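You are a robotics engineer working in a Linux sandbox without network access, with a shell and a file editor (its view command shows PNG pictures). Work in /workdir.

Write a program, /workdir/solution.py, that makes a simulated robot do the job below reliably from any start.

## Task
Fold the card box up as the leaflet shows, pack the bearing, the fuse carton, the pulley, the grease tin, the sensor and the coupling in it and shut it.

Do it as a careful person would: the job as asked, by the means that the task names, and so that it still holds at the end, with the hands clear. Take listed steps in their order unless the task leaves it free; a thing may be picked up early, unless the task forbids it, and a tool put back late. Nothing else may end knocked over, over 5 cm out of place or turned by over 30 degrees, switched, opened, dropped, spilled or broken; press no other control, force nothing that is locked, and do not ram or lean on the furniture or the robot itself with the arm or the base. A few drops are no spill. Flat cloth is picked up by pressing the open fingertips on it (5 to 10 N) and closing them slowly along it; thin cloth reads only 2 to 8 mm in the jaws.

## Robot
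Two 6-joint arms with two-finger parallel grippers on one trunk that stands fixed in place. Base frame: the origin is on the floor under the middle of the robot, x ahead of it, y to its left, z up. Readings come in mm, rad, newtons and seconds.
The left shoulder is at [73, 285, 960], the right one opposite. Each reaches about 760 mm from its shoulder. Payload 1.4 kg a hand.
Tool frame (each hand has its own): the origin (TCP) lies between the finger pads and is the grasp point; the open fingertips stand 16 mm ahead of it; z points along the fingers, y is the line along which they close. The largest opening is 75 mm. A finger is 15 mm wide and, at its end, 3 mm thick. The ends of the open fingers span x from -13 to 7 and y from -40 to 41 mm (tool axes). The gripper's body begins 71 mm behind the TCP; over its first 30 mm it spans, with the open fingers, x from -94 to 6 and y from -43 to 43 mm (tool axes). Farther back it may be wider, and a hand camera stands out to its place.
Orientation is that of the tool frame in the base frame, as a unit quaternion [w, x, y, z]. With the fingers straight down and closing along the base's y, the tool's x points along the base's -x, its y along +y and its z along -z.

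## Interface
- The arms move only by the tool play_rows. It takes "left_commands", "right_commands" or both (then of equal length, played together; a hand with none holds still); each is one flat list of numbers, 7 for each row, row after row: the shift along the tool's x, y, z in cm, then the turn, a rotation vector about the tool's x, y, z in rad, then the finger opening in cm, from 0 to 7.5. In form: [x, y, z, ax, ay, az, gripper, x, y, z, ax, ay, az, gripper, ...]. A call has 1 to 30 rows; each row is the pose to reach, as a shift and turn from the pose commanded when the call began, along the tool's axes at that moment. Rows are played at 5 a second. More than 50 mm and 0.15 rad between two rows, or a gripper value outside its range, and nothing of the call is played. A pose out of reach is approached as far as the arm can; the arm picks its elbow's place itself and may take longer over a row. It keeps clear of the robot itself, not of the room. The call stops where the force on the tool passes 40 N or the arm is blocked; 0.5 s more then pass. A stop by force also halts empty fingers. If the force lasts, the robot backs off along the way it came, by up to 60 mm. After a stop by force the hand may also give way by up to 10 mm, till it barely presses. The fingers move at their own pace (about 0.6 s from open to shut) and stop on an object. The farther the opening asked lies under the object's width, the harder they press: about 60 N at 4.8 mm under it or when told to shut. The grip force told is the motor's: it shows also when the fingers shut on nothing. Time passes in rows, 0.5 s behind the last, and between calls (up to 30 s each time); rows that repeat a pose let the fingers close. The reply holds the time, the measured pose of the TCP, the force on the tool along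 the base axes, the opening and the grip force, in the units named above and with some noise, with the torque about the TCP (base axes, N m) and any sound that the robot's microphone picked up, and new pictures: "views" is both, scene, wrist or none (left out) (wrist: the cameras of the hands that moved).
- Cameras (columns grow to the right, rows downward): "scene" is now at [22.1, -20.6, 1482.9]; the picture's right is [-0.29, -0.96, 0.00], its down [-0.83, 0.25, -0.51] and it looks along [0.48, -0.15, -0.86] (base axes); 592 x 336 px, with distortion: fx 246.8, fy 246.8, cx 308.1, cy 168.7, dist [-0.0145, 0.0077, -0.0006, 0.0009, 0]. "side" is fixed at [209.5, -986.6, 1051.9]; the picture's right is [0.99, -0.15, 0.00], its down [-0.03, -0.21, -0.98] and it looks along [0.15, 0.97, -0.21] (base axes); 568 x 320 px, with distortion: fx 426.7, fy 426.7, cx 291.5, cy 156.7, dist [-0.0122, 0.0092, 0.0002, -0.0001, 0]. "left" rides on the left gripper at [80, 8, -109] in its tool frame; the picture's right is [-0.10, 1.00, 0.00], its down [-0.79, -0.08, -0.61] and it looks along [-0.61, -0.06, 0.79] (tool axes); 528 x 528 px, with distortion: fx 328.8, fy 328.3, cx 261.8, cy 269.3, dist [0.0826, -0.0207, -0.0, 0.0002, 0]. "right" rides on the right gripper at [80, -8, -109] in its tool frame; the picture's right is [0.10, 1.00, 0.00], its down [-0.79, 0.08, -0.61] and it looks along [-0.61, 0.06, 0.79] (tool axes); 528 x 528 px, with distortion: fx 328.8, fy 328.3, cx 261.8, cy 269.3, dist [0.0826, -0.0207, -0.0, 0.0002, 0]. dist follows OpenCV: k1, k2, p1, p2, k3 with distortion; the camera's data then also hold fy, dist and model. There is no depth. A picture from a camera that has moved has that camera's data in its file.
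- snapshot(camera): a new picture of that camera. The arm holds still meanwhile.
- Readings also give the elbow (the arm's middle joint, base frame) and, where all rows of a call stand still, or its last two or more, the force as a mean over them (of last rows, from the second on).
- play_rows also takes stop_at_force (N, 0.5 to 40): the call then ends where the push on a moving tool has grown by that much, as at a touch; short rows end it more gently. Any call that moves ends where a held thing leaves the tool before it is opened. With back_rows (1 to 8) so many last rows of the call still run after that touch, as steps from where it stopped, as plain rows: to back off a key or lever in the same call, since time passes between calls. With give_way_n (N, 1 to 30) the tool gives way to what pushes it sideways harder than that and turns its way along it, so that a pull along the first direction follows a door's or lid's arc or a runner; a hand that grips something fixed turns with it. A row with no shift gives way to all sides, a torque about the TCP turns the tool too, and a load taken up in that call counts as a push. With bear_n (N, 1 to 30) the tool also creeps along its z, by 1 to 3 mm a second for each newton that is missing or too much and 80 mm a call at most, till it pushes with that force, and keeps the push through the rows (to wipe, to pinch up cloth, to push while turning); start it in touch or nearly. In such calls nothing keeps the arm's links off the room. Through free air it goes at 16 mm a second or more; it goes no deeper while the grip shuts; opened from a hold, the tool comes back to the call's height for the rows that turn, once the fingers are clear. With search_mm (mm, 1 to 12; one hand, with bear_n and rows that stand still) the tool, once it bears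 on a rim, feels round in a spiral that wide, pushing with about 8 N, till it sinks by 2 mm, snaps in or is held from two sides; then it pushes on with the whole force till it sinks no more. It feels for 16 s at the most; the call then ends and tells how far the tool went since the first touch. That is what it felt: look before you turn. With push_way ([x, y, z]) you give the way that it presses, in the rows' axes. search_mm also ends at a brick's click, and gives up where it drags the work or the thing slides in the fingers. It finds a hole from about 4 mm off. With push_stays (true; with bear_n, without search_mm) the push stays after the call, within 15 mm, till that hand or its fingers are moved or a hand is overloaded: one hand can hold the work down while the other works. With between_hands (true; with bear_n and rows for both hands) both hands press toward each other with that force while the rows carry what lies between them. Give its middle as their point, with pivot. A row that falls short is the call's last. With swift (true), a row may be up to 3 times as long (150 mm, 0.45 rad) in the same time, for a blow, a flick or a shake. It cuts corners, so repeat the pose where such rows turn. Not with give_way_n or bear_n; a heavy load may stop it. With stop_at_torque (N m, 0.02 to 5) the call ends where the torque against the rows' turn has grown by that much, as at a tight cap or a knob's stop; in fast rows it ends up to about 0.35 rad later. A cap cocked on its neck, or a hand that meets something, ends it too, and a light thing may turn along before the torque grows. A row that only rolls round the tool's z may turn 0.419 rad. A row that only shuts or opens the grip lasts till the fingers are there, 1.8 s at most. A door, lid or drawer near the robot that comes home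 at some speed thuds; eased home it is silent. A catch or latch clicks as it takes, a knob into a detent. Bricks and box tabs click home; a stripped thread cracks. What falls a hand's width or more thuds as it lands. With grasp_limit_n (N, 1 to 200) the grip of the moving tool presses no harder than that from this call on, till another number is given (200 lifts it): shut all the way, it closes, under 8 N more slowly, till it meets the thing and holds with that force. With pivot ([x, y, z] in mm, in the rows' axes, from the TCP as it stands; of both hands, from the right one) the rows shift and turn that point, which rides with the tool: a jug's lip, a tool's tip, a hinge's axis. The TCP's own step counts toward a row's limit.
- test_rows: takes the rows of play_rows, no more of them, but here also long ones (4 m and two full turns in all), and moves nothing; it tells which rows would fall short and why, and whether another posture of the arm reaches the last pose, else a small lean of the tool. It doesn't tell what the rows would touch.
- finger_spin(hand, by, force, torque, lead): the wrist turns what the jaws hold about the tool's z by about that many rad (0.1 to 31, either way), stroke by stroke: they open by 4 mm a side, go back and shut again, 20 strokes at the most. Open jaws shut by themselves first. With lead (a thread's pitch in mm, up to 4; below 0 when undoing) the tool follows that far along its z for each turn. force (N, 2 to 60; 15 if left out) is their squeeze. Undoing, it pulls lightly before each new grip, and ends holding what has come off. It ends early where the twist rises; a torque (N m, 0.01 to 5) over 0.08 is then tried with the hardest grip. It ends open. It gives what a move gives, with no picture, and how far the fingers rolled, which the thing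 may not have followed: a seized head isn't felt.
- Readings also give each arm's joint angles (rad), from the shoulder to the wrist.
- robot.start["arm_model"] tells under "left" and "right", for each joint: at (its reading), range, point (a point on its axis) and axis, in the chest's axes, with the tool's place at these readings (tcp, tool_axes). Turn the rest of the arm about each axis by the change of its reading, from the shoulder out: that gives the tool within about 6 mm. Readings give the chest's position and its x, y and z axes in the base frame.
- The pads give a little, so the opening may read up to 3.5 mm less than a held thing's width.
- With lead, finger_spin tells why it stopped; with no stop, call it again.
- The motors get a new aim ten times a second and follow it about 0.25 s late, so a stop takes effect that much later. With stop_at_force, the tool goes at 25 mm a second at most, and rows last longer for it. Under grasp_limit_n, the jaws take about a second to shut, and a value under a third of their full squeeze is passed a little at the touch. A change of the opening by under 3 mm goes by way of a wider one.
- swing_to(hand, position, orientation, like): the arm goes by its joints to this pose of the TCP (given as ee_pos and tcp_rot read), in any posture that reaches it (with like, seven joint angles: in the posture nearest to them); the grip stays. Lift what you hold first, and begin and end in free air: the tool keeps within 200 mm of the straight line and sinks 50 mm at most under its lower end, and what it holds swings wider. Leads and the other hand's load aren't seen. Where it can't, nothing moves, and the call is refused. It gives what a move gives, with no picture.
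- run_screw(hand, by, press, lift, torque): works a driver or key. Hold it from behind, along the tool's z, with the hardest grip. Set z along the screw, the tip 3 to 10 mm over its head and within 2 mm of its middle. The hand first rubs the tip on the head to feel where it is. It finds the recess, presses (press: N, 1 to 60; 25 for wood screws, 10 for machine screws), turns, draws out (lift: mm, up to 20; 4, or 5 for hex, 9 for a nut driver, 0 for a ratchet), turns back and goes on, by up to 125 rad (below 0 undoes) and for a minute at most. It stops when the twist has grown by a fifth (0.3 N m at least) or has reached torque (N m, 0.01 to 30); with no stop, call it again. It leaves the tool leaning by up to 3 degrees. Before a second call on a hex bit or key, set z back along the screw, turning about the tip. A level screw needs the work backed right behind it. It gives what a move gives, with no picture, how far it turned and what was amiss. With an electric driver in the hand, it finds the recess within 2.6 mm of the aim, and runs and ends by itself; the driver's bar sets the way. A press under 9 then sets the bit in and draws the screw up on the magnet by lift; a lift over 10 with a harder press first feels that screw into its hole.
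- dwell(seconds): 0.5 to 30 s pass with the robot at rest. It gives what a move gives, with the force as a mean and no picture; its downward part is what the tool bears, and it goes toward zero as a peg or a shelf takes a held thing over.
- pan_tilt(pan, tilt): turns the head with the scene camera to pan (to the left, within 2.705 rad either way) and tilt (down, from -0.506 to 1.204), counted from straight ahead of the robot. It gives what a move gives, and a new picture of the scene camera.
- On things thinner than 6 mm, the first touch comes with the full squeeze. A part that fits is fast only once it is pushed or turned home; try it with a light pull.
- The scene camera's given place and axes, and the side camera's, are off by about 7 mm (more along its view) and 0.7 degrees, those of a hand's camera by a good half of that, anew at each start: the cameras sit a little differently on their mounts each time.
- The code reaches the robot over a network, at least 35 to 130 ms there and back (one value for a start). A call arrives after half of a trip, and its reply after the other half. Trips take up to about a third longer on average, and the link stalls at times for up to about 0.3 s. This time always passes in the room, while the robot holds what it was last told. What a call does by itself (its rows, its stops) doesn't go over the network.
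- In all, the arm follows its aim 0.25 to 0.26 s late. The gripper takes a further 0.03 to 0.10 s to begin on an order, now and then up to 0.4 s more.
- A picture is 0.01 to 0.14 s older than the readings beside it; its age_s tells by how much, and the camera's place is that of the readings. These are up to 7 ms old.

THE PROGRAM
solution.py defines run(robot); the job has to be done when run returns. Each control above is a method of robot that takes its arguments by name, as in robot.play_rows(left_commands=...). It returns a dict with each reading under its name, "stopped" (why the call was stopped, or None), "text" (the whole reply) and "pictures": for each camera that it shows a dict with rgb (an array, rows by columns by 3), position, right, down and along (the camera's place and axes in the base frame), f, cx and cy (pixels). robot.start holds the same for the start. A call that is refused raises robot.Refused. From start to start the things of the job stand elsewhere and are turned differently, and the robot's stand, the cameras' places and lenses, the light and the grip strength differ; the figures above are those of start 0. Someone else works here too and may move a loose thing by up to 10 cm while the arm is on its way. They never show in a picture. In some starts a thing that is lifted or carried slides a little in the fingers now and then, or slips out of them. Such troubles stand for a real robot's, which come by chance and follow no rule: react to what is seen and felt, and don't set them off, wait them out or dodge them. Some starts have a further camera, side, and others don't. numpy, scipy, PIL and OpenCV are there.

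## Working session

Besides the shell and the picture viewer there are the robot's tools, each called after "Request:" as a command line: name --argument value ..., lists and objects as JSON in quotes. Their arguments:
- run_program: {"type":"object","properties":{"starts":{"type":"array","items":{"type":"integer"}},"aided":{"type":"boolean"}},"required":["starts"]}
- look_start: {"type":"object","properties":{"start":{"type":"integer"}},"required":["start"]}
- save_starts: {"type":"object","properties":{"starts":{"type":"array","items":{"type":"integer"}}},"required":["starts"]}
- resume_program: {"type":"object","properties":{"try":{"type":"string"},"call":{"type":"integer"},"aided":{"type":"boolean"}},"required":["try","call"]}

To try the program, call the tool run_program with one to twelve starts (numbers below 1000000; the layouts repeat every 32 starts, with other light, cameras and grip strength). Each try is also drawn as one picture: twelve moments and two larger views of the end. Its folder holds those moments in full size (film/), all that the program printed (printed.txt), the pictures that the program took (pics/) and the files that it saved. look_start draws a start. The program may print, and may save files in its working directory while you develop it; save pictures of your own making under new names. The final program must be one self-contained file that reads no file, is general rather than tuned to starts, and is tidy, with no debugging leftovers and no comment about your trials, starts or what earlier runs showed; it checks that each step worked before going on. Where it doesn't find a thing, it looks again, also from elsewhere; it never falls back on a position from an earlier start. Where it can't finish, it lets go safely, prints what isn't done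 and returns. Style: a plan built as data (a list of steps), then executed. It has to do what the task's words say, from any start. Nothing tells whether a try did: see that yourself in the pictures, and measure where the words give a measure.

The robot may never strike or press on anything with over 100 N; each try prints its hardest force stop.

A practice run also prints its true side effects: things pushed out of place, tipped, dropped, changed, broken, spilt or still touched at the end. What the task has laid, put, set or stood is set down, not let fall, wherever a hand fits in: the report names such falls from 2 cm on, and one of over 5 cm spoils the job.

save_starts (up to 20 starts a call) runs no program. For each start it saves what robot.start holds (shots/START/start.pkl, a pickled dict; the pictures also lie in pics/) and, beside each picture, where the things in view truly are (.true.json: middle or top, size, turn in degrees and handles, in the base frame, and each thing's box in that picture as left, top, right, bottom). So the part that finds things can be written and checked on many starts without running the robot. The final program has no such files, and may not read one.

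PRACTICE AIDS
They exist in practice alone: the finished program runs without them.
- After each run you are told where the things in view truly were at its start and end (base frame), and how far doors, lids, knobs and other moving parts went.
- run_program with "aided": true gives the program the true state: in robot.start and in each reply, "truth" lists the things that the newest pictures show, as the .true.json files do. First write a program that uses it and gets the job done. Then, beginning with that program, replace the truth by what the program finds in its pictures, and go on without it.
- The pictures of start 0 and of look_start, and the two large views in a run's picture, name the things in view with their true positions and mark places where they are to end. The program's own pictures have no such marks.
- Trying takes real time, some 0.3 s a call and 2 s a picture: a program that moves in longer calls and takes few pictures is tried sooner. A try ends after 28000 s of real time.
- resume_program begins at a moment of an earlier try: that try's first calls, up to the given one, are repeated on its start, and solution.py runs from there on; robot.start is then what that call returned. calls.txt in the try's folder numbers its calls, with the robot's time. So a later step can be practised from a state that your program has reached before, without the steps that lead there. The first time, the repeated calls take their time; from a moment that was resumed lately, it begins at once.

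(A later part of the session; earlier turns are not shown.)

Request:
run_program --starts '[32,36,39,41,43,49,52,50,53,58,45,37]' --aided true

```text
start 32: the program ran to its end; ended at 1623 s after 658 calls; force stops 0; side effects: none; picture: runs/075_start32/film.png
truly, at the start (base frame, mm): card box middle [368.0, 74.0, 741.0], turned -23.0 degrees; bearing middle [481.0, -222.0, 752.0], turned -176.0 degrees; card box inside top [369.0, 76.0, 743.0], turned -23.0 degrees; fuse carton middle [391.0, -221.0, 753.0], turned 175.0 degrees; pulley middle [480.0, -302.0, 754.0], turned 179.0 degrees; grease tin middle [390.0, -301.0, 753.0], turned -169.0 degrees; sensor middle [475.0, -382.0, 753.0], turned -178.0 degrees; coupling middle [389.0, -381.0, 755.0], turned 179.0 degrees; card box left front ear middle [222.0, 24.0, 741.0], turned to -0.0 degrees (shut 90.0, open 0.0); card box front wall middle [329.0, -19.0, 741.0], turned to -0.0 degrees (shut 90.0, open 0.0); card box wall top middle [319.0, -45.0, 741.0], turned to -0.0 degrees (shut 90.0, open 0.0); card box inner wall middle [308.0, -70.0, 741.0], turned to -0.0 degrees (shut 90.0, open 0.0); card box left side middle [261.0, 119.0, 741.0], turned to 0.0 degrees (shut 90.0, open 0.0); spares tray middle [435.0, -301.0, 746.0], turned 179.0 degrees; card box right front ear middle [436.0, -65.0, 741.0], turned to -0.0 degrees (shut 90.0, open 0.0); card box right side middle [476.0, 29.0, 741.0], turned to 0.0 degrees (shut 90.0, open 0.0)
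truly, at the end (base frame, mm): card box middle [378.0, 86.0, 741.0], turned -33.0 degrees; bearing middle [357.0, 145.0, 751.0], turned -159.0 degrees; card box inside top [379.0, 88.0, 743.0], turned -33.0 degrees; fuse carton middle [325.0, 94.0, 752.0], turned 146.0 degrees; pulley middle [399.0, 122.0, 753.0], turned 161.0 degrees; grease tin middle [442.0, 81.0, 752.0], turned 83.0 degrees; sensor middle [408.0, 38.0, 752.0], turned -33.0 degrees; coupling middle [363.0, 68.0, 754.0], turned -104.0 degrees; spares tray middle [435.0, -301.0, 746.0], turned 179.0 degrees; card box left back ear middle [365.0, 183.0, 766.0], turned to 89.4 degrees (shut 90.0, open 0.0)
truly, parts that move: card box left front ear turns from 90 (shut) to 0 (open) degrees: -0 at the start, -35 to 130.1 on the way, 89.6 at the end; card box front wall turns from 90 (shut) to 0 (open) degrees: -0 at the start, -0 to 90.7 on the way, 89.5 at the end; card box wall top turns from 90 (shut) to 0 (open) degrees: -0 at the start, -0 to 97.3 on the way, 82.3 at the end; card box inner wall turns from 90 (shut) to 0 (open) degrees: -0 at the start, -0.4 to 111.8 on the way, 96.8 at the end; card box left side turns from 90 (shut) to 0 (open) degrees: 0 at the start, 0 to 148.4 on the way, 89.6 at the end; card box right front ear turns from 90 (shut) to 0 (open) degrees: -0 at the start, -10 to 138.2 on the way, 89.6 at the end; card box right side turns from 90 (shut) to 0 (open) degrees: 0 at the start, 0 to 139.2 on the way, 91.4 at the end; card box left lid wing turns from 90 (shut) to 0 (open) degrees: 0 at the start, 0 to 158.2 on the way, 92.8 at the end
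DONE 658 1622.9

start 36: the program ran to its end; ended at 792 s after 304 calls; force stops 0; side effects: none; picture: runs/075_start36/film.png
truly, at the start (base frame, mm): card box middle [292.0, 209.0, 741.0], turned -93.0 degrees; bearing middle [444.0, -45.0, 752.0], turned -86.0 degrees; card box inside top [293.0, 209.0, 743.0], turned -93.0 degrees; fuse carton middle [442.0, -135.0, 753.0], turned -95.0 degrees; pulley middle [524.0, -46.0, 754.0], turned -91.0 degrees; grease tin middle [522.0, -136.0, 753.0], turned -79.0 degrees; sensor middle [604.0, -51.0, 753.0], turned -88.0 degrees; coupling middle [602.0, -137.0, 755.0], turned -91.0 degrees; card box right side middle [285.0, 93.0, 741.0], turned to 0.0 degrees (shut 90.0, open 0.0); card box right front ear middle [183.0, 99.0, 741.0], turned to -0.0 degrees (shut 90.0, open 0.0); spares tray middle [523.0, -91.0, 746.0], turned -91.0 degrees; card box right back ear middle [386.0, 88.0, 741.0], turned to 0.0 degrees (shut 90.0, open 0.0); card box front wall middle [190.0, 215.0, 741.0], turned to -0.0 degrees (shut 90.0, open 0.0); card box back wall middle [393.0, 203.0, 741.0], turned to -0.0 degrees (shut 90.0, open 0.0); card box inner wall middle [135.0, 218.0, 741.0], turned to -0.0 degrees (shut 90.0, open 0.0); card box right lid wing middle [486.0, 92.0, 741.0], turned to 0.0 degrees (shut 90.0, open 0.0)
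truly, at the end (base frame, mm): card box middle [401.0, 238.0, 742.0], turned -100.0 degrees; bearing middle [444.0, -45.0, 752.0], turned -86.0 degrees; card box inside top [402.0, 238.0, 743.0], turned -100.0 degrees; fuse carton middle [442.0, -135.0, 753.0], turned -95.0 degrees; pulley middle [524.0, -46.0, 754.0], turned -91.0 degrees; grease tin middle [522.0, -136.0, 753.0], turned -79.0 degrees; sensor middle [604.0, -51.0, 753.0], turned -88.0 degrees; coupling middle [602.0, -137.0, 755.0], turned -91.0 degrees; card box left front ear middle [334.0, 316.0, 769.0], turned to 78.5 degrees (shut 90.0, open 0.0); card box inner wall middle [247.0, 265.0, 742.0], turned to 0.1 degrees (shut 90.0, open 0.0); card box wall top middle [274.0, 260.0, 742.0], turned to 0.2 degrees (shut 90.0, open 0.0); card box left side middle [417.0, 330.0, 766.0], turned to 84.5 degrees (shut 90.0, open 0.0); card box front wall middle [301.0, 256.0, 742.0], turned to 0.3 degrees (shut 90.0, open 0.0); card box right front ear middle [314.0, 188.0, 768.0], turned to 82.7 degrees (shut 90.0, open 0.0); card box left back ear middle [487.0, 290.0, 768.0], turned to 83.8 degrees (shut 90.0, open 0.0)
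truly, parts that move: card box right side turns from 90 (shut) to 0 (open) degrees: 0 at the start, 0 to 147 on the way, 86.5 at the end; card box right front ear turns from 90 (shut) to 0 (open) degrees: -0 at the start, -29.1 to 140.3 on the way, 82.7 at the end; card box right back ear turns from 90 (shut) to 0 (open) degrees: 0 at the start, -29.1 to 128.7 on the way, 71.4 at the end; card box front wall turns from 90 (shut) to 0 (open) degrees: -0 at the start, -0.2 to 0.3 on the way, 0.3 at the end; card box back wall turns from 90 (shut) to 0 (open) degrees: -0 at the start, -0.1 to 0.1 on the way, -0 at the end; card box inner wall turns from 90 (shut) to 0 (open) degrees: -0 at the start, -0 to 0.1 on the way, 0.1 at the end; card box right lid wing turns from 90 (shut) to 0 (open) degrees: 0 at the start, 0 to 0.1 on the way, 0.1 at the end; card box left front ear turns from 90 (shut) to 0 (open) degrees: -0 at the start, -65.4 to 133.7 on the way, 78.5 at the end
FAILED a pose was out of reach 304 792.2

start 39: the program ran to its end; ended at 1792 s after 709 calls; force stops 0; side effects: none; picture: runs/075_start39/film.png
truly, at the start (base frame, mm): card box middle [281.0, 185.0, 741.0], turned -93.0 degrees; bearing middle [522.0, -120.0, 752.0], turned -165.0 degrees; card box inside top [283.0, 185.0, 743.0], turned -93.0 degrees; fuse carton middle [433.0, -135.0, 753.0], turned -174.0 degrees; pulley middle [536.0, -199.0, 754.0], turned -170.0 degrees; grease tin middle [447.0, -214.0, 753.0], turned -158.0 degrees; sensor middle [545.0, -279.0, 753.0], turned -167.0 degrees; coupling middle [461.0, -293.0, 755.0], turned -170.0 degrees; card box right side middle [276.0, 69.0, 741.0], turned to 0.0 degrees (shut 90.0, open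 0.0); card box right front ear middle [174.0, 74.0, 741.0], turned to -0.0 degrees (shut 90.0, open 0.0); card box right back ear middle [377.0, 65.0, 741.0], turned to 0.0 degrees (shut 90.0, open 0.0); card box front wall middle [180.0, 190.0, 741.0], turned to -0.0 degrees (shut 90.0, open 0.0); card box back wall middle [383.0, 181.0, 741.0], turned to -0.0 degrees (shut 90.0, open 0.0); card box wall top middle [152.0, 191.0, 741.0], turned to -0.0 degrees (shut 90.0, open 0.0); card box right lid wing middle [477.0, 71.0, 741.0], turned to 0.0 degrees (shut 90.0, open 0.0); card box inner wall middle [125.0, 193.0, 741.0], turned to -0.0 degrees (shut 90.0, open 0.0)
truly, at the end (base frame, mm): card box middle [411.0, 123.0, 741.0], turned 20.0 degrees; bearing middle [351.0, 137.0, 751.0], turned -151.0 degrees; card box inside top [411.0, 125.0, 743.0], turned 20.0 degrees; fuse carton middle [372.0, 85.0, 752.0], turned -162.0 degrees; pulley middle [395.0, 163.0, 753.0], turned -110.0 degrees; grease tin middle [449.0, 170.0, 752.0], turned -177.0 degrees; sensor middle [456.0, 112.0, 752.0], turned -151.0 degrees; coupling middle [416.0, 109.0, 754.0], turned 160.0 degrees; card box leaflet middle [538.0, 583.0, 873.0], turned -89.0 degrees; card box left back ear middle [326.0, 171.0, 766.0], turned to 89.4 degrees (shut 90.0, open 0.0)
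truly, parts that move: card box right side turns from 90 (shut) to 0 (open) degrees: 0 at the start, 0 to 146.8 on the way, 91.5 at the end; card box right front ear turns from 90 (shut) to 0 (open) degrees: -0 at the start, -27.9 to 140.7 on the way, 89.6 at the end; card box right back ear turns from 90 (shut) to 0 (open) degrees: 0 at the start, -27.9 to 146.6 on the way, 89.5 at the end; card box front wall turns from 90 (shut) to 0 (open) degrees: -0 at the start, -0 to 90.5 on the way, 89.5 at the end; card box back wall turns from 90 (shut) to 0 (open) degrees: -0 at the start, -1.3 to 86.9 on the way, 86.9 at the end; card box wall top turns from 90 (shut) to 0 (open) degrees: -0 at the start, -0.7 to 92.2 on the way, 79.6 at the end; card box right lid wing turns from 90 (shut) to 0 (open) degrees: 0 at the start, 0 to 158.8 on the way, 94.3 at the end; card box inner wall turns from 90 (shut) to 0 (open) degrees: -0 at the start, -2.2 to 111.5 on the way, 99.4 at the end
DONE 709 1792.3

start 41: the program ran to its end; ended at 1518 s after 630 calls; force stops 0; side effects: none; picture: runs/075_start41/film.png
truly, at the start (base frame, mm): card box middle [392.0, 70.0, 741.0], turned -114.0 degrees; bearing middle [413.0, -244.0, 752.0], turned -148.0 degrees; card box inside top [394.0, 69.0, 743.0], turned -114.0 degrees; fuse carton middle [333.0, -284.0, 753.0], turned -157.0 degrees; pulley middle [449.0, -315.0, 754.0], turned -153.0 degrees; grease tin middle [369.0, -356.0, 753.0], turned -141.0 degrees; sensor middle [482.0, -388.0, 753.0], turned -150.0 degrees; coupling middle [405.0, -427.0, 755.0], turned -153.0 degrees; card box right front ear middle [251.0, 5.0, 741.0], turned to -0.0 degrees (shut 90.0, open 0.0); card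 box right side middle [345.0, -36.0, 741.0], turned to 0.0 degrees (shut 90.0, open 0.0); card box front wall middle [299.0, 111.0, 741.0], turned to -0.0 degrees (shut 90.0, open 0.0); card box wall top middle [274.0, 122.0, 741.0], turned to -0.0 degrees (shut 90.0, open 0.0); card box inner wall middle [249.0, 133.0, 741.0], turned to 0.0 degrees (shut 90.0, open 0.0); card box right back ear middle [437.0, -77.0, 741.0], turned to 0.0 degrees (shut 90.0, open 0.0); spares tray middle [409.0, -335.0, 746.0], turned -153.0 degrees; card box back wall middle [485.0, 29.0, 741.0], turned to -0.0 degrees (shut 90.0, open 0.0)
truly, at the end (base frame, mm): card box middle [380.0, 99.0, 741.0], turned -33.0 degrees; bearing middle [355.0, 162.0, 751.0], turned 58.0 degrees; card box inside top [381.0, 100.0, 743.0], turned -33.0 degrees; fuse carton middle [324.0, 110.0, 752.0], turned 146.0 degrees; pulley middle [402.0, 137.0, 753.0], turned 49.0 degrees; grease tin middle [437.0, 98.0, 752.0], turned -47.0 degrees; sensor middle [409.0, 49.0, 752.0], turned -34.0 degrees; coupling middle [369.0, 81.0, 754.0], turned -67.0 degrees; card box left lid wing middle [350.0, 212.0, 849.0], turned to 89.0 degrees (shut 90.0, open 0.0); spares tray middle [409.0, -335.0, 746.0], turned -153.0 degrees; card box leaflet middle [554.0, 529.0, 873.0], turned -80.0 degrees; card box lid flap middle [417.0, 155.0, 930.0], turned to 48.9 degrees (shut 90.0, open 0.0); card box left back ear middle [367.0, 196.0, 766.0], turned to 87.2 degrees (shut 90.0, open 0.0); card box lid middle [433.0, 179.0, 849.0], turned to 50.5 degrees (shut 90.0, open 0.0); card box left side middle [303.0, 149.0, 766.0], turned to 90.3 degrees (shut 90.0, open 0.0)
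truly, parts that move: card box right front ear turns from 90 (shut) to 0 (open) degrees: -0 at the start, -30.5 to 140.1 on the way, 89.6 at the end; card box right side turns from 90 (shut) to 0 (open) degrees: 0 at the start, 0 to 147.3 on the way, 91.3 at the end; card box front wall turns from 90 (shut) to 0 (open) degrees: -0 at the start, -0 to 90.6 on the way, 89.5 at the end; card box wall top turns from 90 (shut) to 0 (open) degrees: -0 at the start, -0 to 98.3 on the way, 82.9 at the end; card box inner wall turns from 90 (shut) to 0 (open) degrees: 0 at the start, 0 to 110.8 on the way, 96.2 at the end; card box right back ear turns from 90 (shut) to 0 (open) degrees: 0 at the start, -30.4 to 150 on the way, 88.9 at the end; card box back wall turns from 90 (shut) to 0 (open) degrees: -0 at the start, -1.3 to 42.6 on the way, 41 at the end; card box left front ear turns from 90 (shut) to 0 (open) degrees: -0 at the start, -21.5 to 144.5 on the way, 89.6 at the end
DONE 630 1517.6

start 43: the program ran to its end; ended at 1333 s after 518 calls; force stops 0; side effects: spares front is still touched; spares roll is still touched; spares inner is still touched; spares right front ear is still touched; picture: runs/075_start43/film.png
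truly, at the start (base frame, mm): card box middle [377.0, 146.0, 741.0], turned -114.0 degrees; bearing middle [361.0, -116.0, 752.0], turned -101.0 degrees; card box inside top [379.0, 145.0, 743.0], turned -114.0 degrees; fuse carton middle [336.0, -202.0, 753.0], turned -110.0 degrees; pulley middle [438.0, -138.0, 754.0], turned -106.0 degrees; grease tin middle [413.0, -224.0, 753.0], turned -94.0 degrees; sensor middle [514.0, -164.0, 753.0], turned -103.0 degrees; coupling middle [490.0, -247.0, 755.0], turned -106.0 degrees; card box right front ear middle [236.0, 82.0, 741.0], turned to -0.0 degrees (shut 90.0, open 0.0); card box right side middle [330.0, 40.0, 741.0], turned to 0.0 degrees (shut 90.0, open 0.0); card box front wall middle [285.0, 187.0, 741.0], turned to -0.0 degrees (shut 90.0, open 0.0); card box wall top middle [259.0, 199.0, 741.0], turned to -0.0 degrees (shut 90.0, open 0.0); card box inner wall middle [234.0, 210.0, 741.0], turned to 0.0 degrees (shut 90.0, open 0.0); card box right back ear middle [422.0, -1.0, 741.0], turned to 0.0 degrees (shut 90.0, open 0.0); spares tray middle [425.0, -181.0, 746.0], turned -106.0 degrees; card box back wall middle [470.0, 105.0, 741.0], turned to -0.0 degrees (shut 90.0, open 0.0)
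truly, at the end (base frame, mm): card box middle [300.0, -592.0, 962.0], turned 125.0 degrees; bearing middle [361.0, -116.0, 752.0], turned -101.0 degrees; card box inside top [300.0, -593.0, 961.0], turned 125.0 degrees; fuse carton middle [336.0, -202.0, 753.0], turned -110.0 degrees; pulley middle [438.0, -138.0, 754.0], turned -106.0 degrees; grease tin middle [413.0, -224.0, 753.0], turned -94.0 degrees; sensor middle [514.0, -164.0, 753.0], turned -103.0 degrees; coupling middle [490.0, -247.0, 755.0], turned -106.0 degrees; card box right front ear middle [215.0, -533.0, 1017.0], turned to 49.8 degrees (shut 90.0, open 0.0); card box inner wall middle [243.0, -571.0, 1080.0], turned to 112.2 degrees (shut 90.0, open 0.0); card box front wall middle [268.0, -566.0, 1055.0], turned to -5.9 degrees (shut 90.0, open 0.0); card box wall top middle [262.0, -557.0, 1081.0], turned to -14.2 degrees (shut 90.0, open 0.0); card box right side middle [233.0, -539.0, 924.0], turned to 92.1 degrees (shut 90.0, open 0.0); card box left front ear middle [288.0, -638.0, 1056.0], turned to 80.0 degrees (shut 90.0, open 0.0); card box left side middle [331.0, -677.0, 996.0], turned to 85.8 degrees (shut 90.0, open 0.0); card box right back ear middle [273.0, -576.0, 867.0], turned to 87.5 degrees (shut 90.0, open 0.0)
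truly, parts that move: card box right front ear turns from 90 (shut) to 0 (open) degrees: -0 at the start, -47.8 to 142.3 on the way, 49.8 at the end; card box right side turns from 90 (shut) to 0 (open) degrees: 0 at the start, 0 to 151.6 on the way, 92.1 at the end; card box front wall turns from 90 (shut) to 0 (open) degrees: -0 at the start, -6 to 90.7 on the way, -5.9 at the end; card box wall top turns from 90 (shut) to 0 (open) degrees: -0 at the start, -14.2 to 62.6 on the way, -14.2 at the end; card box inner wall turns from 90 (shut) to 0 (open) degrees: 0 at the start, 0 to 128.9 on the way, 112.2 at the end; card box right back ear turns from 90 (shut) to 0 (open) degrees: 0 at the start, -47.8 to 149.2 on the way, 87.5 at the end; card box back wall turns from 90 (shut) to 0 (open) degrees: -0 at the start, -1.3 to 12 on the way, 5.6 at the end; card box left front ear turns from 90 (shut) to 0 (open) degrees: -0 at the start, -31.5 to 133.6 on the way, 80 at the end
FAILED the box is not to be seen on the table 518 1332.7

start 49: the program ran to its end; ended at 1272 s after 473 calls; force stops 0; side effects: none; picture: runs/075_start49/film.png
truly, at the start (base frame, mm): card box middle [461.0, 240.0, 741.0], turned -78.0 degrees; bearing middle [683.0, -47.0, 752.0], turned 119.0 degrees; card box inside top [463.0, 240.0, 743.0], turned -78.0 degrees; fuse carton middle [647.0, 35.0, 753.0], turned 110.0 degrees; pulley middle [610.0, -79.0, 754.0], turned 114.0 degrees; grease tin middle [574.0, 3.0, 753.0], turned 126.0 degrees; sensor middle [535.0, -108.0, 753.0], turned 117.0 degrees; coupling middle [501.0, -30.0, 755.0], turned 114.0 degrees; card box inner wall middle [308.0, 208.0, 741.0], turned to 0.0 degrees (shut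 90.0, open 0.0); card box wall top middle [335.0, 214.0, 741.0], turned to -0.0 degrees (shut 90.0, open 0.0); card box front wall middle [362.0, 220.0, 741.0], turned to -0.0 degrees (shut 90.0, open 0.0); card box right front ear middle [385.0, 106.0, 741.0], turned to -0.0 degrees (shut 90.0, open 0.0); card box left front ear middle [338.0, 333.0, 741.0], turned to -0.0 degrees (shut 90.0, open 0.0); card box right side middle [485.0, 126.0, 741.0], turned to 0.0 degrees (shut 90.0, open 0.0); card box left side middle [438.0, 354.0, 741.0], turned to 0.0 degrees (shut 90.0, open 0.0); spares tray middle [592.0, -38.0, 746.0], turned 114.0 degrees
truly, at the end (base frame, mm): card box middle [437.0, 219.0, 742.0], turned -75.0 degrees; bearing middle [683.0, -47.0, 752.0], turned 119.0 degrees; card box inside top [438.0, 220.0, 743.0], turned -75.0 degrees; fuse carton middle [647.0, 35.0, 753.0], turned 110.0 degrees; pulley middle [610.0, -79.0, 754.0], turned 114.0 degrees; grease tin middle [574.0, 3.0, 753.0], turned 126.0 degrees; sensor middle [535.0, -108.0, 753.0], turned 117.0 degrees; coupling middle [501.0, -30.0, 755.0], turned 114.0 degrees; card box left front ear middle [346.0, 260.0, 767.0], turned to 84.2 degrees (shut 90.0, open 0.0); card box left side middle [412.0, 308.0, 766.0], turned to 88.0 degrees (shut 90.0, open 0.0); card box inner wall middle [331.0, 190.0, 803.0], turned to 1.5 degrees (shut 90.0, open 0.0); card box wall top middle [327.0, 189.0, 776.0], turned to 59.3 degrees (shut 90.0, open 0.0); card box front wall middle [344.0, 194.0, 757.0], turned to 39.5 degrees (shut 90.0, open 0.0); card box left back ear middle [493.0, 302.0, 767.0], turned to 84.1 degrees (shut 90.0, open 0.0)
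truly, parts that move: card box inner wall turns from 90 (shut) to 0 (open) degrees: 0 at the start, 0 to 6.6 on the way, 1.5 at the end; card box wall top turns from 90 (shut) to 0 (open) degrees: -0 at the start, -0 to 101.2 on the way, 59.3 at the end; card box front wall turns from 90 (shut) to 0 (open) degrees: -0 at the start, -0 to 90.5 on the way, 39.5 at the end; card box right front ear turns from 90 (shut) to 0 (open) degrees: -0 at the start, -26.7 to 130.8 on the way, 81.9 at the end; card box left front ear turns from 90 (shut) to 0 (open) degrees: -0 at the start, -32.7 to 142.2 on the way, 84.2 at the end; card box right side turns from 90 (shut) to 0 (open) degrees: 0 at the start, 0 to 145.8 on the way, 86.4 at the end; card box left side turns from 90 (shut) to 0 (open) degrees: 0 at the start, 0 to 147.9 on the way, 88 at the end; card box left back ear turns from 90 (shut) to 0 (open) degrees: 0 at the start, -32.7 to 141.9 on the way, 84.1 at the end
FAILED could not roll the front wall over the ears 473 1272.1

start 52: the program ran to its end; ended at 1716 s after 711 calls; force stops 0; side effects: sp tray was pushed out of place; picture: runs/075_start52/film.png
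truly, at the start (base frame, mm): card box middle [413.0, 164.0, 741.0], turned -97.0 degrees; bearing middle [737.0, -214.0, 752.0], turned 98.0 degrees; card box inside top [414.0, 163.0, 743.0], turned -97.0 degrees; fuse carton middle [733.0, -124.0, 753.0], turned 89.0 degrees; pulley middle [657.0, -218.0, 754.0], turned 93.0 degrees; grease tin middle [653.0, -128.0, 753.0], turned 105.0 degrees; sensor middle [576.0, -217.0, 753.0], turned 96.0 degrees; coupling middle [573.0, -131.0, 755.0], turned 93.0 degrees; card box right front ear middle [297.0, 61.0, 741.0], turned to -0.0 degrees (shut 90.0, open 0.0); card box right side middle [399.0, 48.0, 741.0], turned to 0.0 degrees (shut 90.0, open 0.0); card box front wall middle [312.0, 176.0, 741.0], turned to -0.0 degrees (shut 90.0, open 0.0); card box wall top middle [285.0, 179.0, 741.0], turned to -0.0 degrees (shut 90.0, open 0.0); card box inner wall middle [257.0, 183.0, 741.0], turned to -0.0 degrees (shut 90.0, open 0.0); card box right back ear middle [498.0, 36.0, 741.0], turned to 0.0 degrees (shut 90.0, open 0.0); card box back wall middle [513.0, 151.0, 741.0], turned to -0.0 degrees (shut 90.0, open 0.0); card box left front ear middle [325.0, 291.0, 741.0], turned to -0.0 degrees (shut 90.0, open 0.0)
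truly, at the end (base frame, mm): card box middle [376.0, 88.0, 741.0], turned -37.0 degrees; bearing middle [576.0, -156.0, 762.0], turned 125.0 degrees; card box inside top [377.0, 90.0, 743.0], turned -37.0 degrees; fuse carton middle [607.0, -174.0, 753.0], turned 88.0 degrees; pulley middle [530.0, -266.0, 754.0], turned 92.0 degrees; grease tin middle [527.0, -176.0, 753.0], turned 104.0 degrees; sensor middle [450.0, -264.0, 753.0], turned 95.0 degrees; coupling middle [447.0, -178.0, 755.0], turned 92.0 degrees; card box left lid wing middle [407.0, 272.0, 830.0], turned to 94.6 degrees (shut 90.0, open 0.0); card box lid flap middle [511.0, 268.0, 876.0], turned to 67.0 degrees (shut 90.0, open 0.0); card box left back ear middle [370.0, 186.0, 766.0], turned to 86.9 degrees (shut 90.0, open 0.0); card box lid middle [480.0, 227.0, 813.0], turned to 2.8 degrees (shut 90.0, open 0.0)
truly, parts that move: card box right front ear turns from 90 (shut) to 0 (open) degrees: -0 at the start, -33.1 to 141.8 on the way, 89.6 at the end; card box right side turns from 90 (shut) to 0 (open) degrees: 0 at the start, 0 to 148 on the way, 91.5 at the end; card box front wall turns from 90 (shut) to 0 (open) degrees: -0 at the start, -0 to 90.6 on the way, 89.5 at the end; card box wall top turns from 90 (shut) to 0 (open) degrees: -0 at the start, -0 to 97.7 on the way, 82.4 at the end; card box inner wall turns from 90 (shut) to 0 (open) degrees: -0 at the start, -0.1 to 110.6 on the way, 96.7 at the end; card box right back ear turns from 90 (shut) to 0 (open) degrees: 0 at the start, -33 to 150.6 on the way, 89.2 at the end; card box back wall turns from 90 (shut) to 0 (open) degrees: -0 at the start, -1.3 to 42.1 on the way, 34.7 at the end; card box left front ear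 turns from 90 (shut) to 0 (open) degrees: -0 at the start, -30.9 to 140.9 on the way, 89.6 at the end
FAILED could not pack the bearing 711 1716.0

start 50: the program ran to its end; ended at 16 s after 5 calls; force stops 1, the hardest at 40 N; side effects: none; picture: runs/075_start50/film.png
truly, at the start (base frame, mm): card box middle [415.0, 20.0, 741.0], turned 25.0 degrees; bearing middle [347.0, -285.0, 752.0], turned -119.0 degrees; card box inside top [414.0, 21.0, 743.0], turned 25.0 degrees; fuse carton middle [298.0, -360.0, 753.0], turned -128.0 degrees; pulley middle [414.0, -330.0, 754.0], turned -124.0 degrees; grease tin middle [364.0, -405.0, 753.0], turned -112.0 degrees; sensor middle [479.0, -377.0, 753.0], turned -121.0 degrees; coupling middle [431.0, -449.0, 755.0], turned -124.0 degrees; card box left side middle [309.0, -29.0, 741.0], turned to 0.0 degrees (shut 90.0, open 0.0); card box left back ear middle [267.0, 62.0, 741.0], turned to 0.0 degrees (shut 90.0, open 0.0); spares tray middle [389.0, -367.0, 746.0], turned -124.0 degrees; card box left front ear middle [353.0, -122.0, 741.0], turned to -0.0 degrees (shut 90.0, open 0.0); card box back wall middle [372.0, 112.0, 741.0], turned to -0.0 degrees (shut 90.0, open 0.0); card box left lid wing middle [234.0, 156.0, 741.0], turned to 0.0 degrees (shut 90.0, open 0.0); card box front wall middle [458.0, -72.0, 741.0], turned to -0.0 degrees (shut 90.0, open 0.0); card box lid middle [331.0, 199.0, 741.0], turned to 0.0 degrees (shut 90.0, open 0.0)
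truly, at the end (base frame, mm): card box middle [415.0, 20.0, 741.0], turned 25.0 degrees; bearing middle [347.0, -285.0, 752.0], turned -119.0 degrees; card box inside top [414.0, 21.0, 743.0], turned 25.0 degrees; fuse carton middle [298.0, -360.0, 753.0], turned -128.0 degrees; pulley middle [414.0, -330.0, 754.0], turned -124.0 degrees; grease tin middle [364.0, -405.0, 753.0], turned -112.0 degrees; sensor middle [479.0, -377.0, 753.0], turned -121.0 degrees; coupling middle [431.0, -449.0, 755.0], turned -124.0 degrees; card box right back ear middle [477.0, 160.0, 741.0], turned to 0.0 degrees (shut 90.0, open 0.0); card box right side middle [520.0, 69.0, 741.0], turned to 0.0 degrees (shut 90.0, open 0.0); card box right lid wing middle [425.0, 246.0, 741.0], turned to 0.0 degrees (shut 90.0, open 0.0); card box back wall middle [372.0, 112.0, 741.0], turned to -0.0 degrees (shut 90.0, open 0.0); card box right front ear middle [563.0, -24.0, 741.0], turned to -0.0 degrees (shut 90.0, open 0.0); card box lid middle [331.0, 199.0, 741.0], turned to 0.0 degrees (shut 90.0, open 0.0); card box leaflet middle [583.0, 471.0, 887.0], turned -91.0 degrees; card box front wall middle [458.0, -72.0, 741.0], turned to -0.0 degrees (shut 90.0, open 0.0)
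truly, parts that move: card box left side turns from 90 (shut) to 0 (open) degrees: 0 at the start, 0 to 0 on the way, 0 at the end; card box left back ear turns from 90 (shut) to 0 (open) degrees: 0 at the start, 0 to 0 on the way, 0 at the end; card box left front ear turns from 90 (shut) to 0 (open) degrees: -0 at the start, -0 to -0 on the way, -0 at the end; card box back wall turns from 90 (shut) to 0 (open) degrees: -0 at the start, -0 to -0 on the way, -0 at the end; card box left lid wing turns from 90 (shut) to 0 (open) degrees: 0 at the start, 0 to 0 on the way, 0 at the end; card box front wall turns from 90 (shut) to 0 (open) degrees: -0 at the start, -0 to -0 on the way, -0 at the end; card box lid turns from 90 (shut) to 0 (open) degrees: 0 at the start, 0 to 0 on the way, 0 at the end; card box lid flap turns from 90 (shut) to 0 (open) degrees: 0 at the start, 0 to 0 on the way, 0 at the end
FAILED stopped in row 16 (left hand): the force on the tool passed its limit at 40 N (the readings are from after the stop); the commanded pose is now the measured one 5 16.4

start 53: the program ran to its end; ended at 432 s after 192 calls; force stops 0; side effects: none; picture: runs/075_start53/film.png
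truly, at the start (base frame, mm): card box middle [318.0, 272.0, 741.0], turned 41.0 degrees; bearing middle [444.0, -272.0, 752.0], turned 45.0 degrees; card box inside top [317.0, 273.0, 743.0], turned 41.0 degrees; fuse carton middle [512.0, -214.0, 753.0], turned 36.0 degrees; pulley middle [392.0, -211.0, 754.0], turned 40.0 degrees; grease tin middle [460.0, -153.0, 753.0], turned 52.0 degrees; sensor middle [343.0, -147.0, 753.0], turned 43.0 degrees; coupling middle [408.0, -92.0, 755.0], turned 40.0 degrees; spares tray middle [426.0, -182.0, 746.0], turned 40.0 degrees; card box left front ear middle [297.0, 119.0, 741.0], turned to -0.0 degrees (shut 90.0, open 0.0); card box left side middle [230.0, 196.0, 741.0], turned to 0.0 degrees (shut 90.0, open 0.0); card box front wall middle [384.0, 195.0, 741.0], turned to -0.0 degrees (shut 90.0, open 0.0); card box wall top middle [403.0, 174.0, 741.0], turned to -0.0 degrees (shut 90.0, open 0.0); card box inner wall middle [421.0, 154.0, 741.0], turned to -0.0 degrees (shut 90.0, open 0.0); card box left back ear middle [164.0, 272.0, 741.0], turned to 0.0 degrees (shut 90.0, open 0.0); card box back wall middle [252.0, 348.0, 741.0], turned to -0.0 degrees (shut 90.0, open 0.0)
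truly, at the end (base frame, mm): card box middle [388.0, 104.0, 741.0], turned -96.0 degrees; bearing middle [444.0, -272.0, 752.0], turned 45.0 degrees; card box inside top [389.0, 104.0, 743.0], turned -96.0 degrees; fuse carton middle [512.0, -214.0, 753.0], turned 36.0 degrees; pulley middle [392.0, -211.0, 754.0], turned 40.0 degrees; grease tin middle [460.0, -153.0, 753.0], turned 52.0 degrees; sensor middle [343.0, -147.0, 753.0], turned 43.0 degrees; coupling middle [408.0, -92.0, 755.0], turned 40.0 degrees; card box left front ear middle [298.0, 214.0, 766.0], turned to -12.9 degrees (shut 90.0, open 0.0); card box left side middle [398.0, 197.0, 766.0], turned to 87.0 degrees (shut 90.0, open 0.0)
truly, parts that move: card box left front ear turns from 90 (shut) to 0 (open) degrees: -0 at the start, -28.1 to 0.4 on the way, -12.9 at the end; card box left side turns from 90 (shut) to 0 (open) degrees: 0 at the start, 0 to 146.8 on the way, 87 at the end; card box front wall turns from 90 (shut) to 0 (open) degrees: -0 at the start, -0 to 0.3 on the way, 0.3 at the end; card box wall top turns from 90 (shut) to 0 (open) degrees: -0 at the start, -0 to -0 on the way, 0 at the end; card box inner wall turns from 90 (shut) to 0 (open) degrees: -0 at the start, -0 to -0 on the way, -0 at the end; card box left back ear turns from 90 (shut) to 0 (open) degrees: 0 at the start, -28.1 to 0.2 on the way, -12.9 at the end; card box back wall turns from 90 (shut) to 0 (open) degrees: -0 at the start, -0.4 to 0.1 on the way, -0.1 at the end; card box lid flap turns from 90 (shut) to 0 (open) degrees: 0 at the start, -0.1 to 0 on the way, -0.1 at the end
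FAILED a pose was out of reach 192 431.9

start 58: the program ran to its end; ended at 1620 s after 667 calls; force stops 0; side effects: none; picture: runs/075_start58/film.png
truly, at the start (base frame, mm): card box middle [399.0, 119.0, 741.0], turned -96.0 degrees; bearing middle [523.0, -108.0, 752.0], turned -143.0 degrees; card box inside top [400.0, 118.0, 743.0], turned -96.0 degrees; fuse carton middle [447.0, -156.0, 753.0], turned -152.0 degrees; pulley middle [565.0, -175.0, 754.0], turned -148.0 degrees; grease tin middle [489.0, -223.0, 753.0], turned -136.0 degrees; sensor middle [605.0, -245.0, 753.0], turned -145.0 degrees; coupling middle [532.0, -291.0, 755.0], turned -148.0 degrees; card box right front ear middle [284.0, 15.0, 741.0], turned to -0.0 degrees (shut 90.0, open 0.0); card box front wall middle [298.0, 130.0, 741.0], turned to -0.0 degrees (shut 90.0, open 0.0); card box wall top middle [270.0, 133.0, 741.0], turned to -0.0 degrees (shut 90.0, open 0.0); card box inner wall middle [243.0, 136.0, 741.0], turned to 0.0 degrees (shut 90.0, open 0.0); card box right side middle [386.0, 3.0, 741.0], turned to 0.0 degrees (shut 90.0, open 0.0); spares tray middle [527.0, -199.0, 746.0], turned -148.0 degrees; card box right back ear middle [486.0, -8.0, 741.0], turned to 0.0 degrees (shut 90.0, open 0.0); card box left front ear middle [310.0, 245.0, 741.0], turned to -0.0 degrees (shut 90.0, open 0.0)
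truly, at the end (base frame, mm): card box middle [371.0, 34.0, 741.0], turned -20.0 degrees; bearing middle [336.0, 80.0, 751.0], turned -54.0 degrees; card box inside top [371.0, 36.0, 743.0], turned -20.0 degrees; fuse carton middle [314.0, 31.0, 752.0], turned 172.0 degrees; pulley middle [387.0, 70.0, 753.0], turned -111.0 degrees; grease tin middle [433.0, 46.0, 752.0], turned -56.0 degrees; sensor middle [403.0, -6.0, 752.0], turned -30.0 degrees; coupling middle [360.0, 16.0, 754.0], turned -126.0 degrees; card box left lid wing middle [339.0, 201.0, 840.0], turned to 89.5 degrees (shut 90.0, open 0.0); card box lid flap middle [437.0, 216.0, 904.0], turned to 54.5 degrees (shut 90.0, open 0.0); card box lid middle [425.0, 184.0, 826.0], turned to 22.4 degrees (shut 90.0, open 0.0)
truly, parts that move: card box right front ear turns from 90 (shut) to 0 (open) degrees: -0 at the start, -27.9 to 146.9 on the way, 89.6 at the end; card box front wall turns from 90 (shut) to 0 (open) degrees: -0 at the start, -0 to 90.6 on the way, 89.4 at the end; card box wall top turns from 90 (shut) to 0 (open) degrees: -0 at the start, -1.3 to 104.3 on the way, 88.4 at the end; card box inner wall turns from 90 (shut) to 0 (open) degrees: 0 at the start, -3.7 to 110 on the way, 90.7 at the end; card box right side turns from 90 (shut) to 0 (open) degrees: 0 at the start, 0 to 146.8 on the way, 91.3 at the end; card box right back ear turns from 90 (shut) to 0 (open) degrees: 0 at the start, -27.9 to 146.4 on the way, 87.3 at the end; card box left front ear turns from 90 (shut) to 0 (open) degrees: -0 at the start, -27.9 to 142.1 on the way, 89.6 at the end; card box right lid wing turns from 90 (shut) to 0 (open) degrees: 0 at the start, 0 to 158.1 on the way, 93.3 at the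 end
FAILED the box is not to be seen on the table 667 1619.6

start 45: the program ran to its end; ended at 1528 s after 625 calls; force stops 0; side effects: none; picture: runs/075_start45/film.png
truly, at the start (base frame, mm): card box middle [387.0, 190.0, 741.0], turned -108.0 degrees; bearing middle [569.0, -269.0, 752.0], turned 99.0 degrees; card box inside top [388.0, 189.0, 743.0], turned -108.0 degrees; fuse carton middle [562.0, -179.0, 753.0], turned 90.0 degrees; pulley middle [489.0, -275.0, 754.0], turned 94.0 degrees; grease tin middle [482.0, -186.0, 753.0], turned 106.0 degrees; sensor middle [409.0, -277.0, 753.0], turned 97.0 degrees; coupling middle [403.0, -192.0, 755.0], turned 94.0 degrees; card box right side middle [350.0, 80.0, 741.0], turned to 0.0 degrees (shut 90.0, open 0.0); card box right front ear middle [253.0, 112.0, 741.0], turned to -0.0 degrees (shut 90.0, open 0.0); card box right back ear middle [445.0, 48.0, 741.0], turned to 0.0 degrees (shut 90.0, open 0.0); card box front wall middle [290.0, 222.0, 741.0], turned to -0.0 degrees (shut 90.0, open 0.0); card box wall top middle [264.0, 231.0, 741.0], turned to -0.0 degrees (shut 90.0, open 0.0); card box back wall middle [483.0, 158.0, 741.0], turned to -0.0 degrees (shut 90.0, open 0.0); card box inner wall middle [238.0, 239.0, 741.0], turned to -0.0 degrees (shut 90.0, open 0.0); card box right lid wing middle [543.0, 26.0, 741.0], turned to 0.0 degrees (shut 90.0, open 0.0)
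truly, at the end (base frame, mm): card box middle [390.0, 49.0, 741.0], turned 11.0 degrees; bearing middle [333.0, 79.0, 751.0], turned 177.0 degrees; card box inside top [390.0, 51.0, 743.0], turned 11.0 degrees; fuse carton middle [341.0, 24.0, 752.0], turned -168.0 degrees; pulley middle [384.0, 97.0, 753.0], turned 121.0 degrees; grease tin middle [432.0, 95.0, 752.0], turned 117.0 degrees; sensor middle [438.0, 42.0, 752.0], turned -167.0 degrees; coupling middle [392.0, 29.0, 754.0], turned 87.0 degrees; card box left front ear middle [344.0, -35.0, 766.0], turned to 89.6 degrees (shut 90.0, open 0.0); card box wall top middle [405.0, -23.0, 791.0], turned to 83.5 degrees (shut 90.0, open 0.0); card box lid flap middle [403.0, -15.0, 770.0], turned to 87.0 degrees (shut 90.0, open 0.0); card box front wall middle [406.0, -26.0, 766.0], turned to 89.5 degrees (shut 90.0, open 0.0); card box inner wall middle [404.0, -19.0, 767.0], turned to 95.6 degrees (shut 90.0, open 0.0); card box left lid wing middle [305.0, 36.0, 772.0], turned to 93.0 degrees (shut 90.0, open 0.0); card box left side middle [300.0, 31.0, 766.0], turned to 89.5 degrees (shut 90.0, open 0.0); card box lid middle [389.0, 56.0, 790.0], turned to 92.7 degrees (shut 90.0, open 0.0)
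truly, parts that move: card box right side turns from 90 (shut) to 0 (open) degrees: 0 at the start, 0 to 153.3 on the way, 91.4 at the end; card box right front ear turns from 90 (shut) to 0 (open) degrees: -0 at the start, -53.8 to 142.3 on the way, 89.6 at the end; card box right back ear turns from 90 (shut) to 0 (open) degrees: 0 at the start, -53.7 to 148.4 on the way, 87.8 at the end; card box front wall turns from 90 (shut) to 0 (open) degrees: -0 at the start, -0 to 90.6 on the way, 89.5 at the end; card box wall top turns from 90 (shut) to 0 (open) degrees: -0 at the start, -0 to 98.6 on the way, 83.5 at the end; card box back wall turns from 90 (shut) to 0 (open) degrees: -0 at the start, -1.4 to 39.9 on the way, 38.4 at the end; card box inner wall turns from 90 (shut) to 0 (open) degrees: -0 at the start, -0 to 110.5 on the way, 95.6 at the end; card box right lid wing turns from 90 (shut) to 0 (open) degrees: 0 at the start, 0 to 158.6 on the way, 93.8 at the end
FAILED a pose was out of reach 625 1528.1

start 37: the program ran to its end; ended at 1912 s after 799 calls; force stops 0; side effects: none; picture: runs/075_start37/film.png
truly, at the start (base frame, mm): card box middle [449.0, 126.0, 741.0], turned -83.0 degrees; bearing middle [693.0, -235.0, 752.0], turned 154.0 degrees; card box inside top [451.0, 127.0, 743.0], turned -83.0 degrees; fuse carton middle [616.0, -189.0, 753.0], turned 145.0 degrees; pulley middle [651.0, -304.0, 754.0], turned 149.0 degrees; grease tin middle [574.0, -257.0, 753.0], turned 161.0 degrees; sensor middle [606.0, -370.0, 753.0], turned 152.0 degrees; coupling middle [533.0, -325.0, 755.0], turned 149.0 degrees; card box inner wall middle [294.0, 108.0, 741.0], turned to 0.0 degrees (shut 90.0, open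 0.0); card box wall top middle [321.0, 112.0, 741.0], turned to -0.0 degrees (shut 90.0, open 0.0); card box front wall middle [349.0, 115.0, 741.0], turned to -0.0 degrees (shut 90.0, open 0.0); card box right front ear middle [361.0, -1.0, 741.0], turned to -0.0 degrees (shut 90.0, open 0.0); card box left front ear middle [334.0, 230.0, 741.0], turned to -0.0 degrees (shut 90.0, open 0.0); card box right side middle [463.0, 11.0, 741.0], turned to 0.0 degrees (shut 90.0, open 0.0); card box left side middle [436.0, 242.0, 741.0], turned to 0.0 degrees (shut 90.0, open 0.0); spares tray middle [613.0, -280.0, 746.0], turned 149.0 degrees
truly, at the end (base frame, mm): card box middle [395.0, 50.0, 741.0], turned 16.0 degrees; bearing middle [668.0, -217.0, 752.0], turned 151.0 degrees; card box inside top [394.0, 52.0, 743.0], turned 16.0 degrees; fuse carton middle [616.0, -189.0, 753.0], turned 145.0 degrees; pulley middle [651.0, -304.0, 754.0], turned 149.0 degrees; grease tin middle [574.0, -257.0, 753.0], turned 161.0 degrees; sensor middle [606.0, -370.0, 753.0], turned 152.0 degrees; coupling middle [533.0, -325.0, 755.0], turned 149.0 degrees; card box lid flap middle [335.0, 265.0, 878.0], turned to 68.1 degrees (shut 90.0, open 0.0); card box left lid wing middle [269.0, 184.0, 832.0], turned to 94.7 degrees (shut 90.0, open 0.0); card box lid middle [349.0, 216.0, 815.0], turned to -0.6 degrees (shut 90.0, open 0.0); card box right lid wing middle [433.0, 230.0, 832.0], turned to 94.9 degrees (shut 90.0, open 0.0)
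truly, parts that move: card box inner wall turns from 90 (shut) to 0 (open) degrees: 0 at the start, -1.3 to 111 on the way, 91.5 at the end; card box wall top turns from 90 (shut) to 0 (open) degrees: -0 at the start, -0.1 to 97.2 on the way, 87.6 at the end; card box front wall turns from 90 (shut) to 0 (open) degrees: -0 at the start, -0.3 to 90.7 on the way, 89.4 at the end; card box right front ear turns from 90 (shut) to 0 (open) degrees: -0 at the start, -23.9 to 136.8 on the way, 89.6 at the end; card box left front ear turns from 90 (shut) to 0 (open) degrees: -0 at the start, -68.2 to 132 on the way, 89.6 at the end; card box right side turns from 90 (shut) to 0 (open) degrees: 0 at the start, 0 to 144.8 on the way, 91.5 at the end; card box left side turns from 90 (shut) to 0 (open) degrees: 0 at the start, 0 to 157.8 on the way, 89.9 at the end; card box right back ear turns from 90 (shut) to 0 (open) degrees: 0 at the start, -23.9 to 148.5 on the way, 87.9 at the end
FAILED could not pack the bearing 799 1911.3
```

```bash
cd /workdir; for s in 32 39 41 45 58 37 52 43 49 36 53 50; do echo "-- $s $(ls -l --time-style=+%H:%M runs/075_start$s/log.txt | awk '{print $6}') $(grep SURVEY runs/075_start$s/log.txt | tail -1 | cut -c1-28)"; grep "^##\|!!\|FAILED" runs/075_start$s/log.txt | grep -v "slid to a better\|heard: click\|held thing left" | sed 's/the commanded pose is now the measured one//; s/approached as far as the arm can//' | cut -c1-170 | uniq -c | sed 's/^ *//' | head -14; done
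```

```text
-- 32 22:38 SURVEY 658 t 1623 cpu 199 [3
-- 39 22:42 SURVEY 709 t 1792 cpu 236 [4
1 ## fold the front left ear in: the box is not where it was
1 ## bend the tuck: the box is not where it was
-- 41 22:35 SURVEY 630 t 1518 cpu 198 [3
1    !! 123 ['the left forearm leant on something, up to 6 N']
1    !! 241 ["left hand out of reach, : row 6 (row 6: the arm would meet the robot's body; short by 5.0 mm and 0.07 rad)"]
1 ## crease the front wall: a pose was out of reach
1    !! 242 ["left hand out of reach, : row 3 (row 3: the arm would meet the robot's body; short by 15.0 mm and 0.0 rad)"]
1 ## bend the tuck: the box is not where it was
-- 45 22:36 SURVEY 598 t 1464 cpu 182 [4
1 ## fold the back left ear in: the box is not where it was
1    !! 625 ['left hand out of reach, : row 14 (row 14: joint 4 at its end (1 is at the shoulder); short by 19.0 mm and 0.035 rad)']
1 FAILED a pose was out of reach
-- 58 22:38 SURVEY 633 t 1542 cpu 202 [4
2 ## bend the tuck: the box is not where it was
1 FAILED the box is not to be seen on the table
-- 37 22:42 SURVEY 799 t 1911 cpu 201 [4
1 ## fold the front left ear in: the box is not where it was
1 ## fold the back left ear in: the box is not where it was
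1 ## pack the bearing: the bearing is not where it should be
7 ## pack the bearing: the bearing is not to be found
1 FAILED could not pack the bearing
-- 52 22:38 SURVEY 711 t 1716 cpu 229 [3
2 ## pack the bearing: the bearing is not to be found
1 ## pack the bearing: the bearing is not where it should be
3 ## pack the bearing: the bearing is not to be found
1 FAILED could not pack the bearing
-- 43 22:32 SURVEY 483 t 1259 cpu 234 [4
1 ## fold the back left ear in: the box is not where it was
3 ## roll the front wall over the ears: the box is not where it was
1 FAILED the box is not to be seen on the table
-- 49 22:31 SURVEY 473 t 1272 cpu 305 [4
1 ## lift the left side: the box is not where it was
1 ## fold the front left ear in: the box is not where it was
1 ## raise the front wall: there is no place for the box where the arms can do it
6 ## roll the front wall over the ears: there is no place for the box where the arms can do it
1 FAILED could not roll the front wall over the ears
-- 36 22:18 SURVEY 289 t 742 cpu 121 [41
3 ## fold the back left ear in: the box is not where it was
1    !! 304 ['right hand out of reach, : row 19 (row 19: joint 4 at its end (1 is at the shoulder); short by 11.0 mm and 0.052 rad)']
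1 FAILED a pose was out of reach
-- 53 22:09 SURVEY 185 t 419 cpu 44 [401
1    !! 46 ["right hand out of reach, : row 21 (row 21: the arm would meet the robot's body; short by 6.0 mm and 0.017 rad)"]
1 ## lift the right side: a pose was out of reach
1    !! 190 ["left hand out of reach, : row 8 (row 8: the arm would meet the robot's body; short by 10.0 mm and 0.035 rad)"]
1 ## fold the back right ear in: a pose was out of reach
1    !! 191 ["left hand out of reach, : row 3 (row 3: the arm would meet the robot's body; short by 12.0 mm and 0.0 rad)"]
1    !! 192 ['left hand out of reach, : row 13 (row 13: joint 4 at its end (1 is at the shoulder); short by 18.0 mm and 0.035 rad)']
1 FAILED a pose was out of reach
-- 50 22:01 
1    !! 5 ['stopped in row 16 (left hand): the force on the tool passed its limit at 40 N (the readings are from after the stop); ']
1 FAILED stopped in row 16 (left hand): the force on the tool passed its limit at 40 N (the readings are from after the stop); 
```

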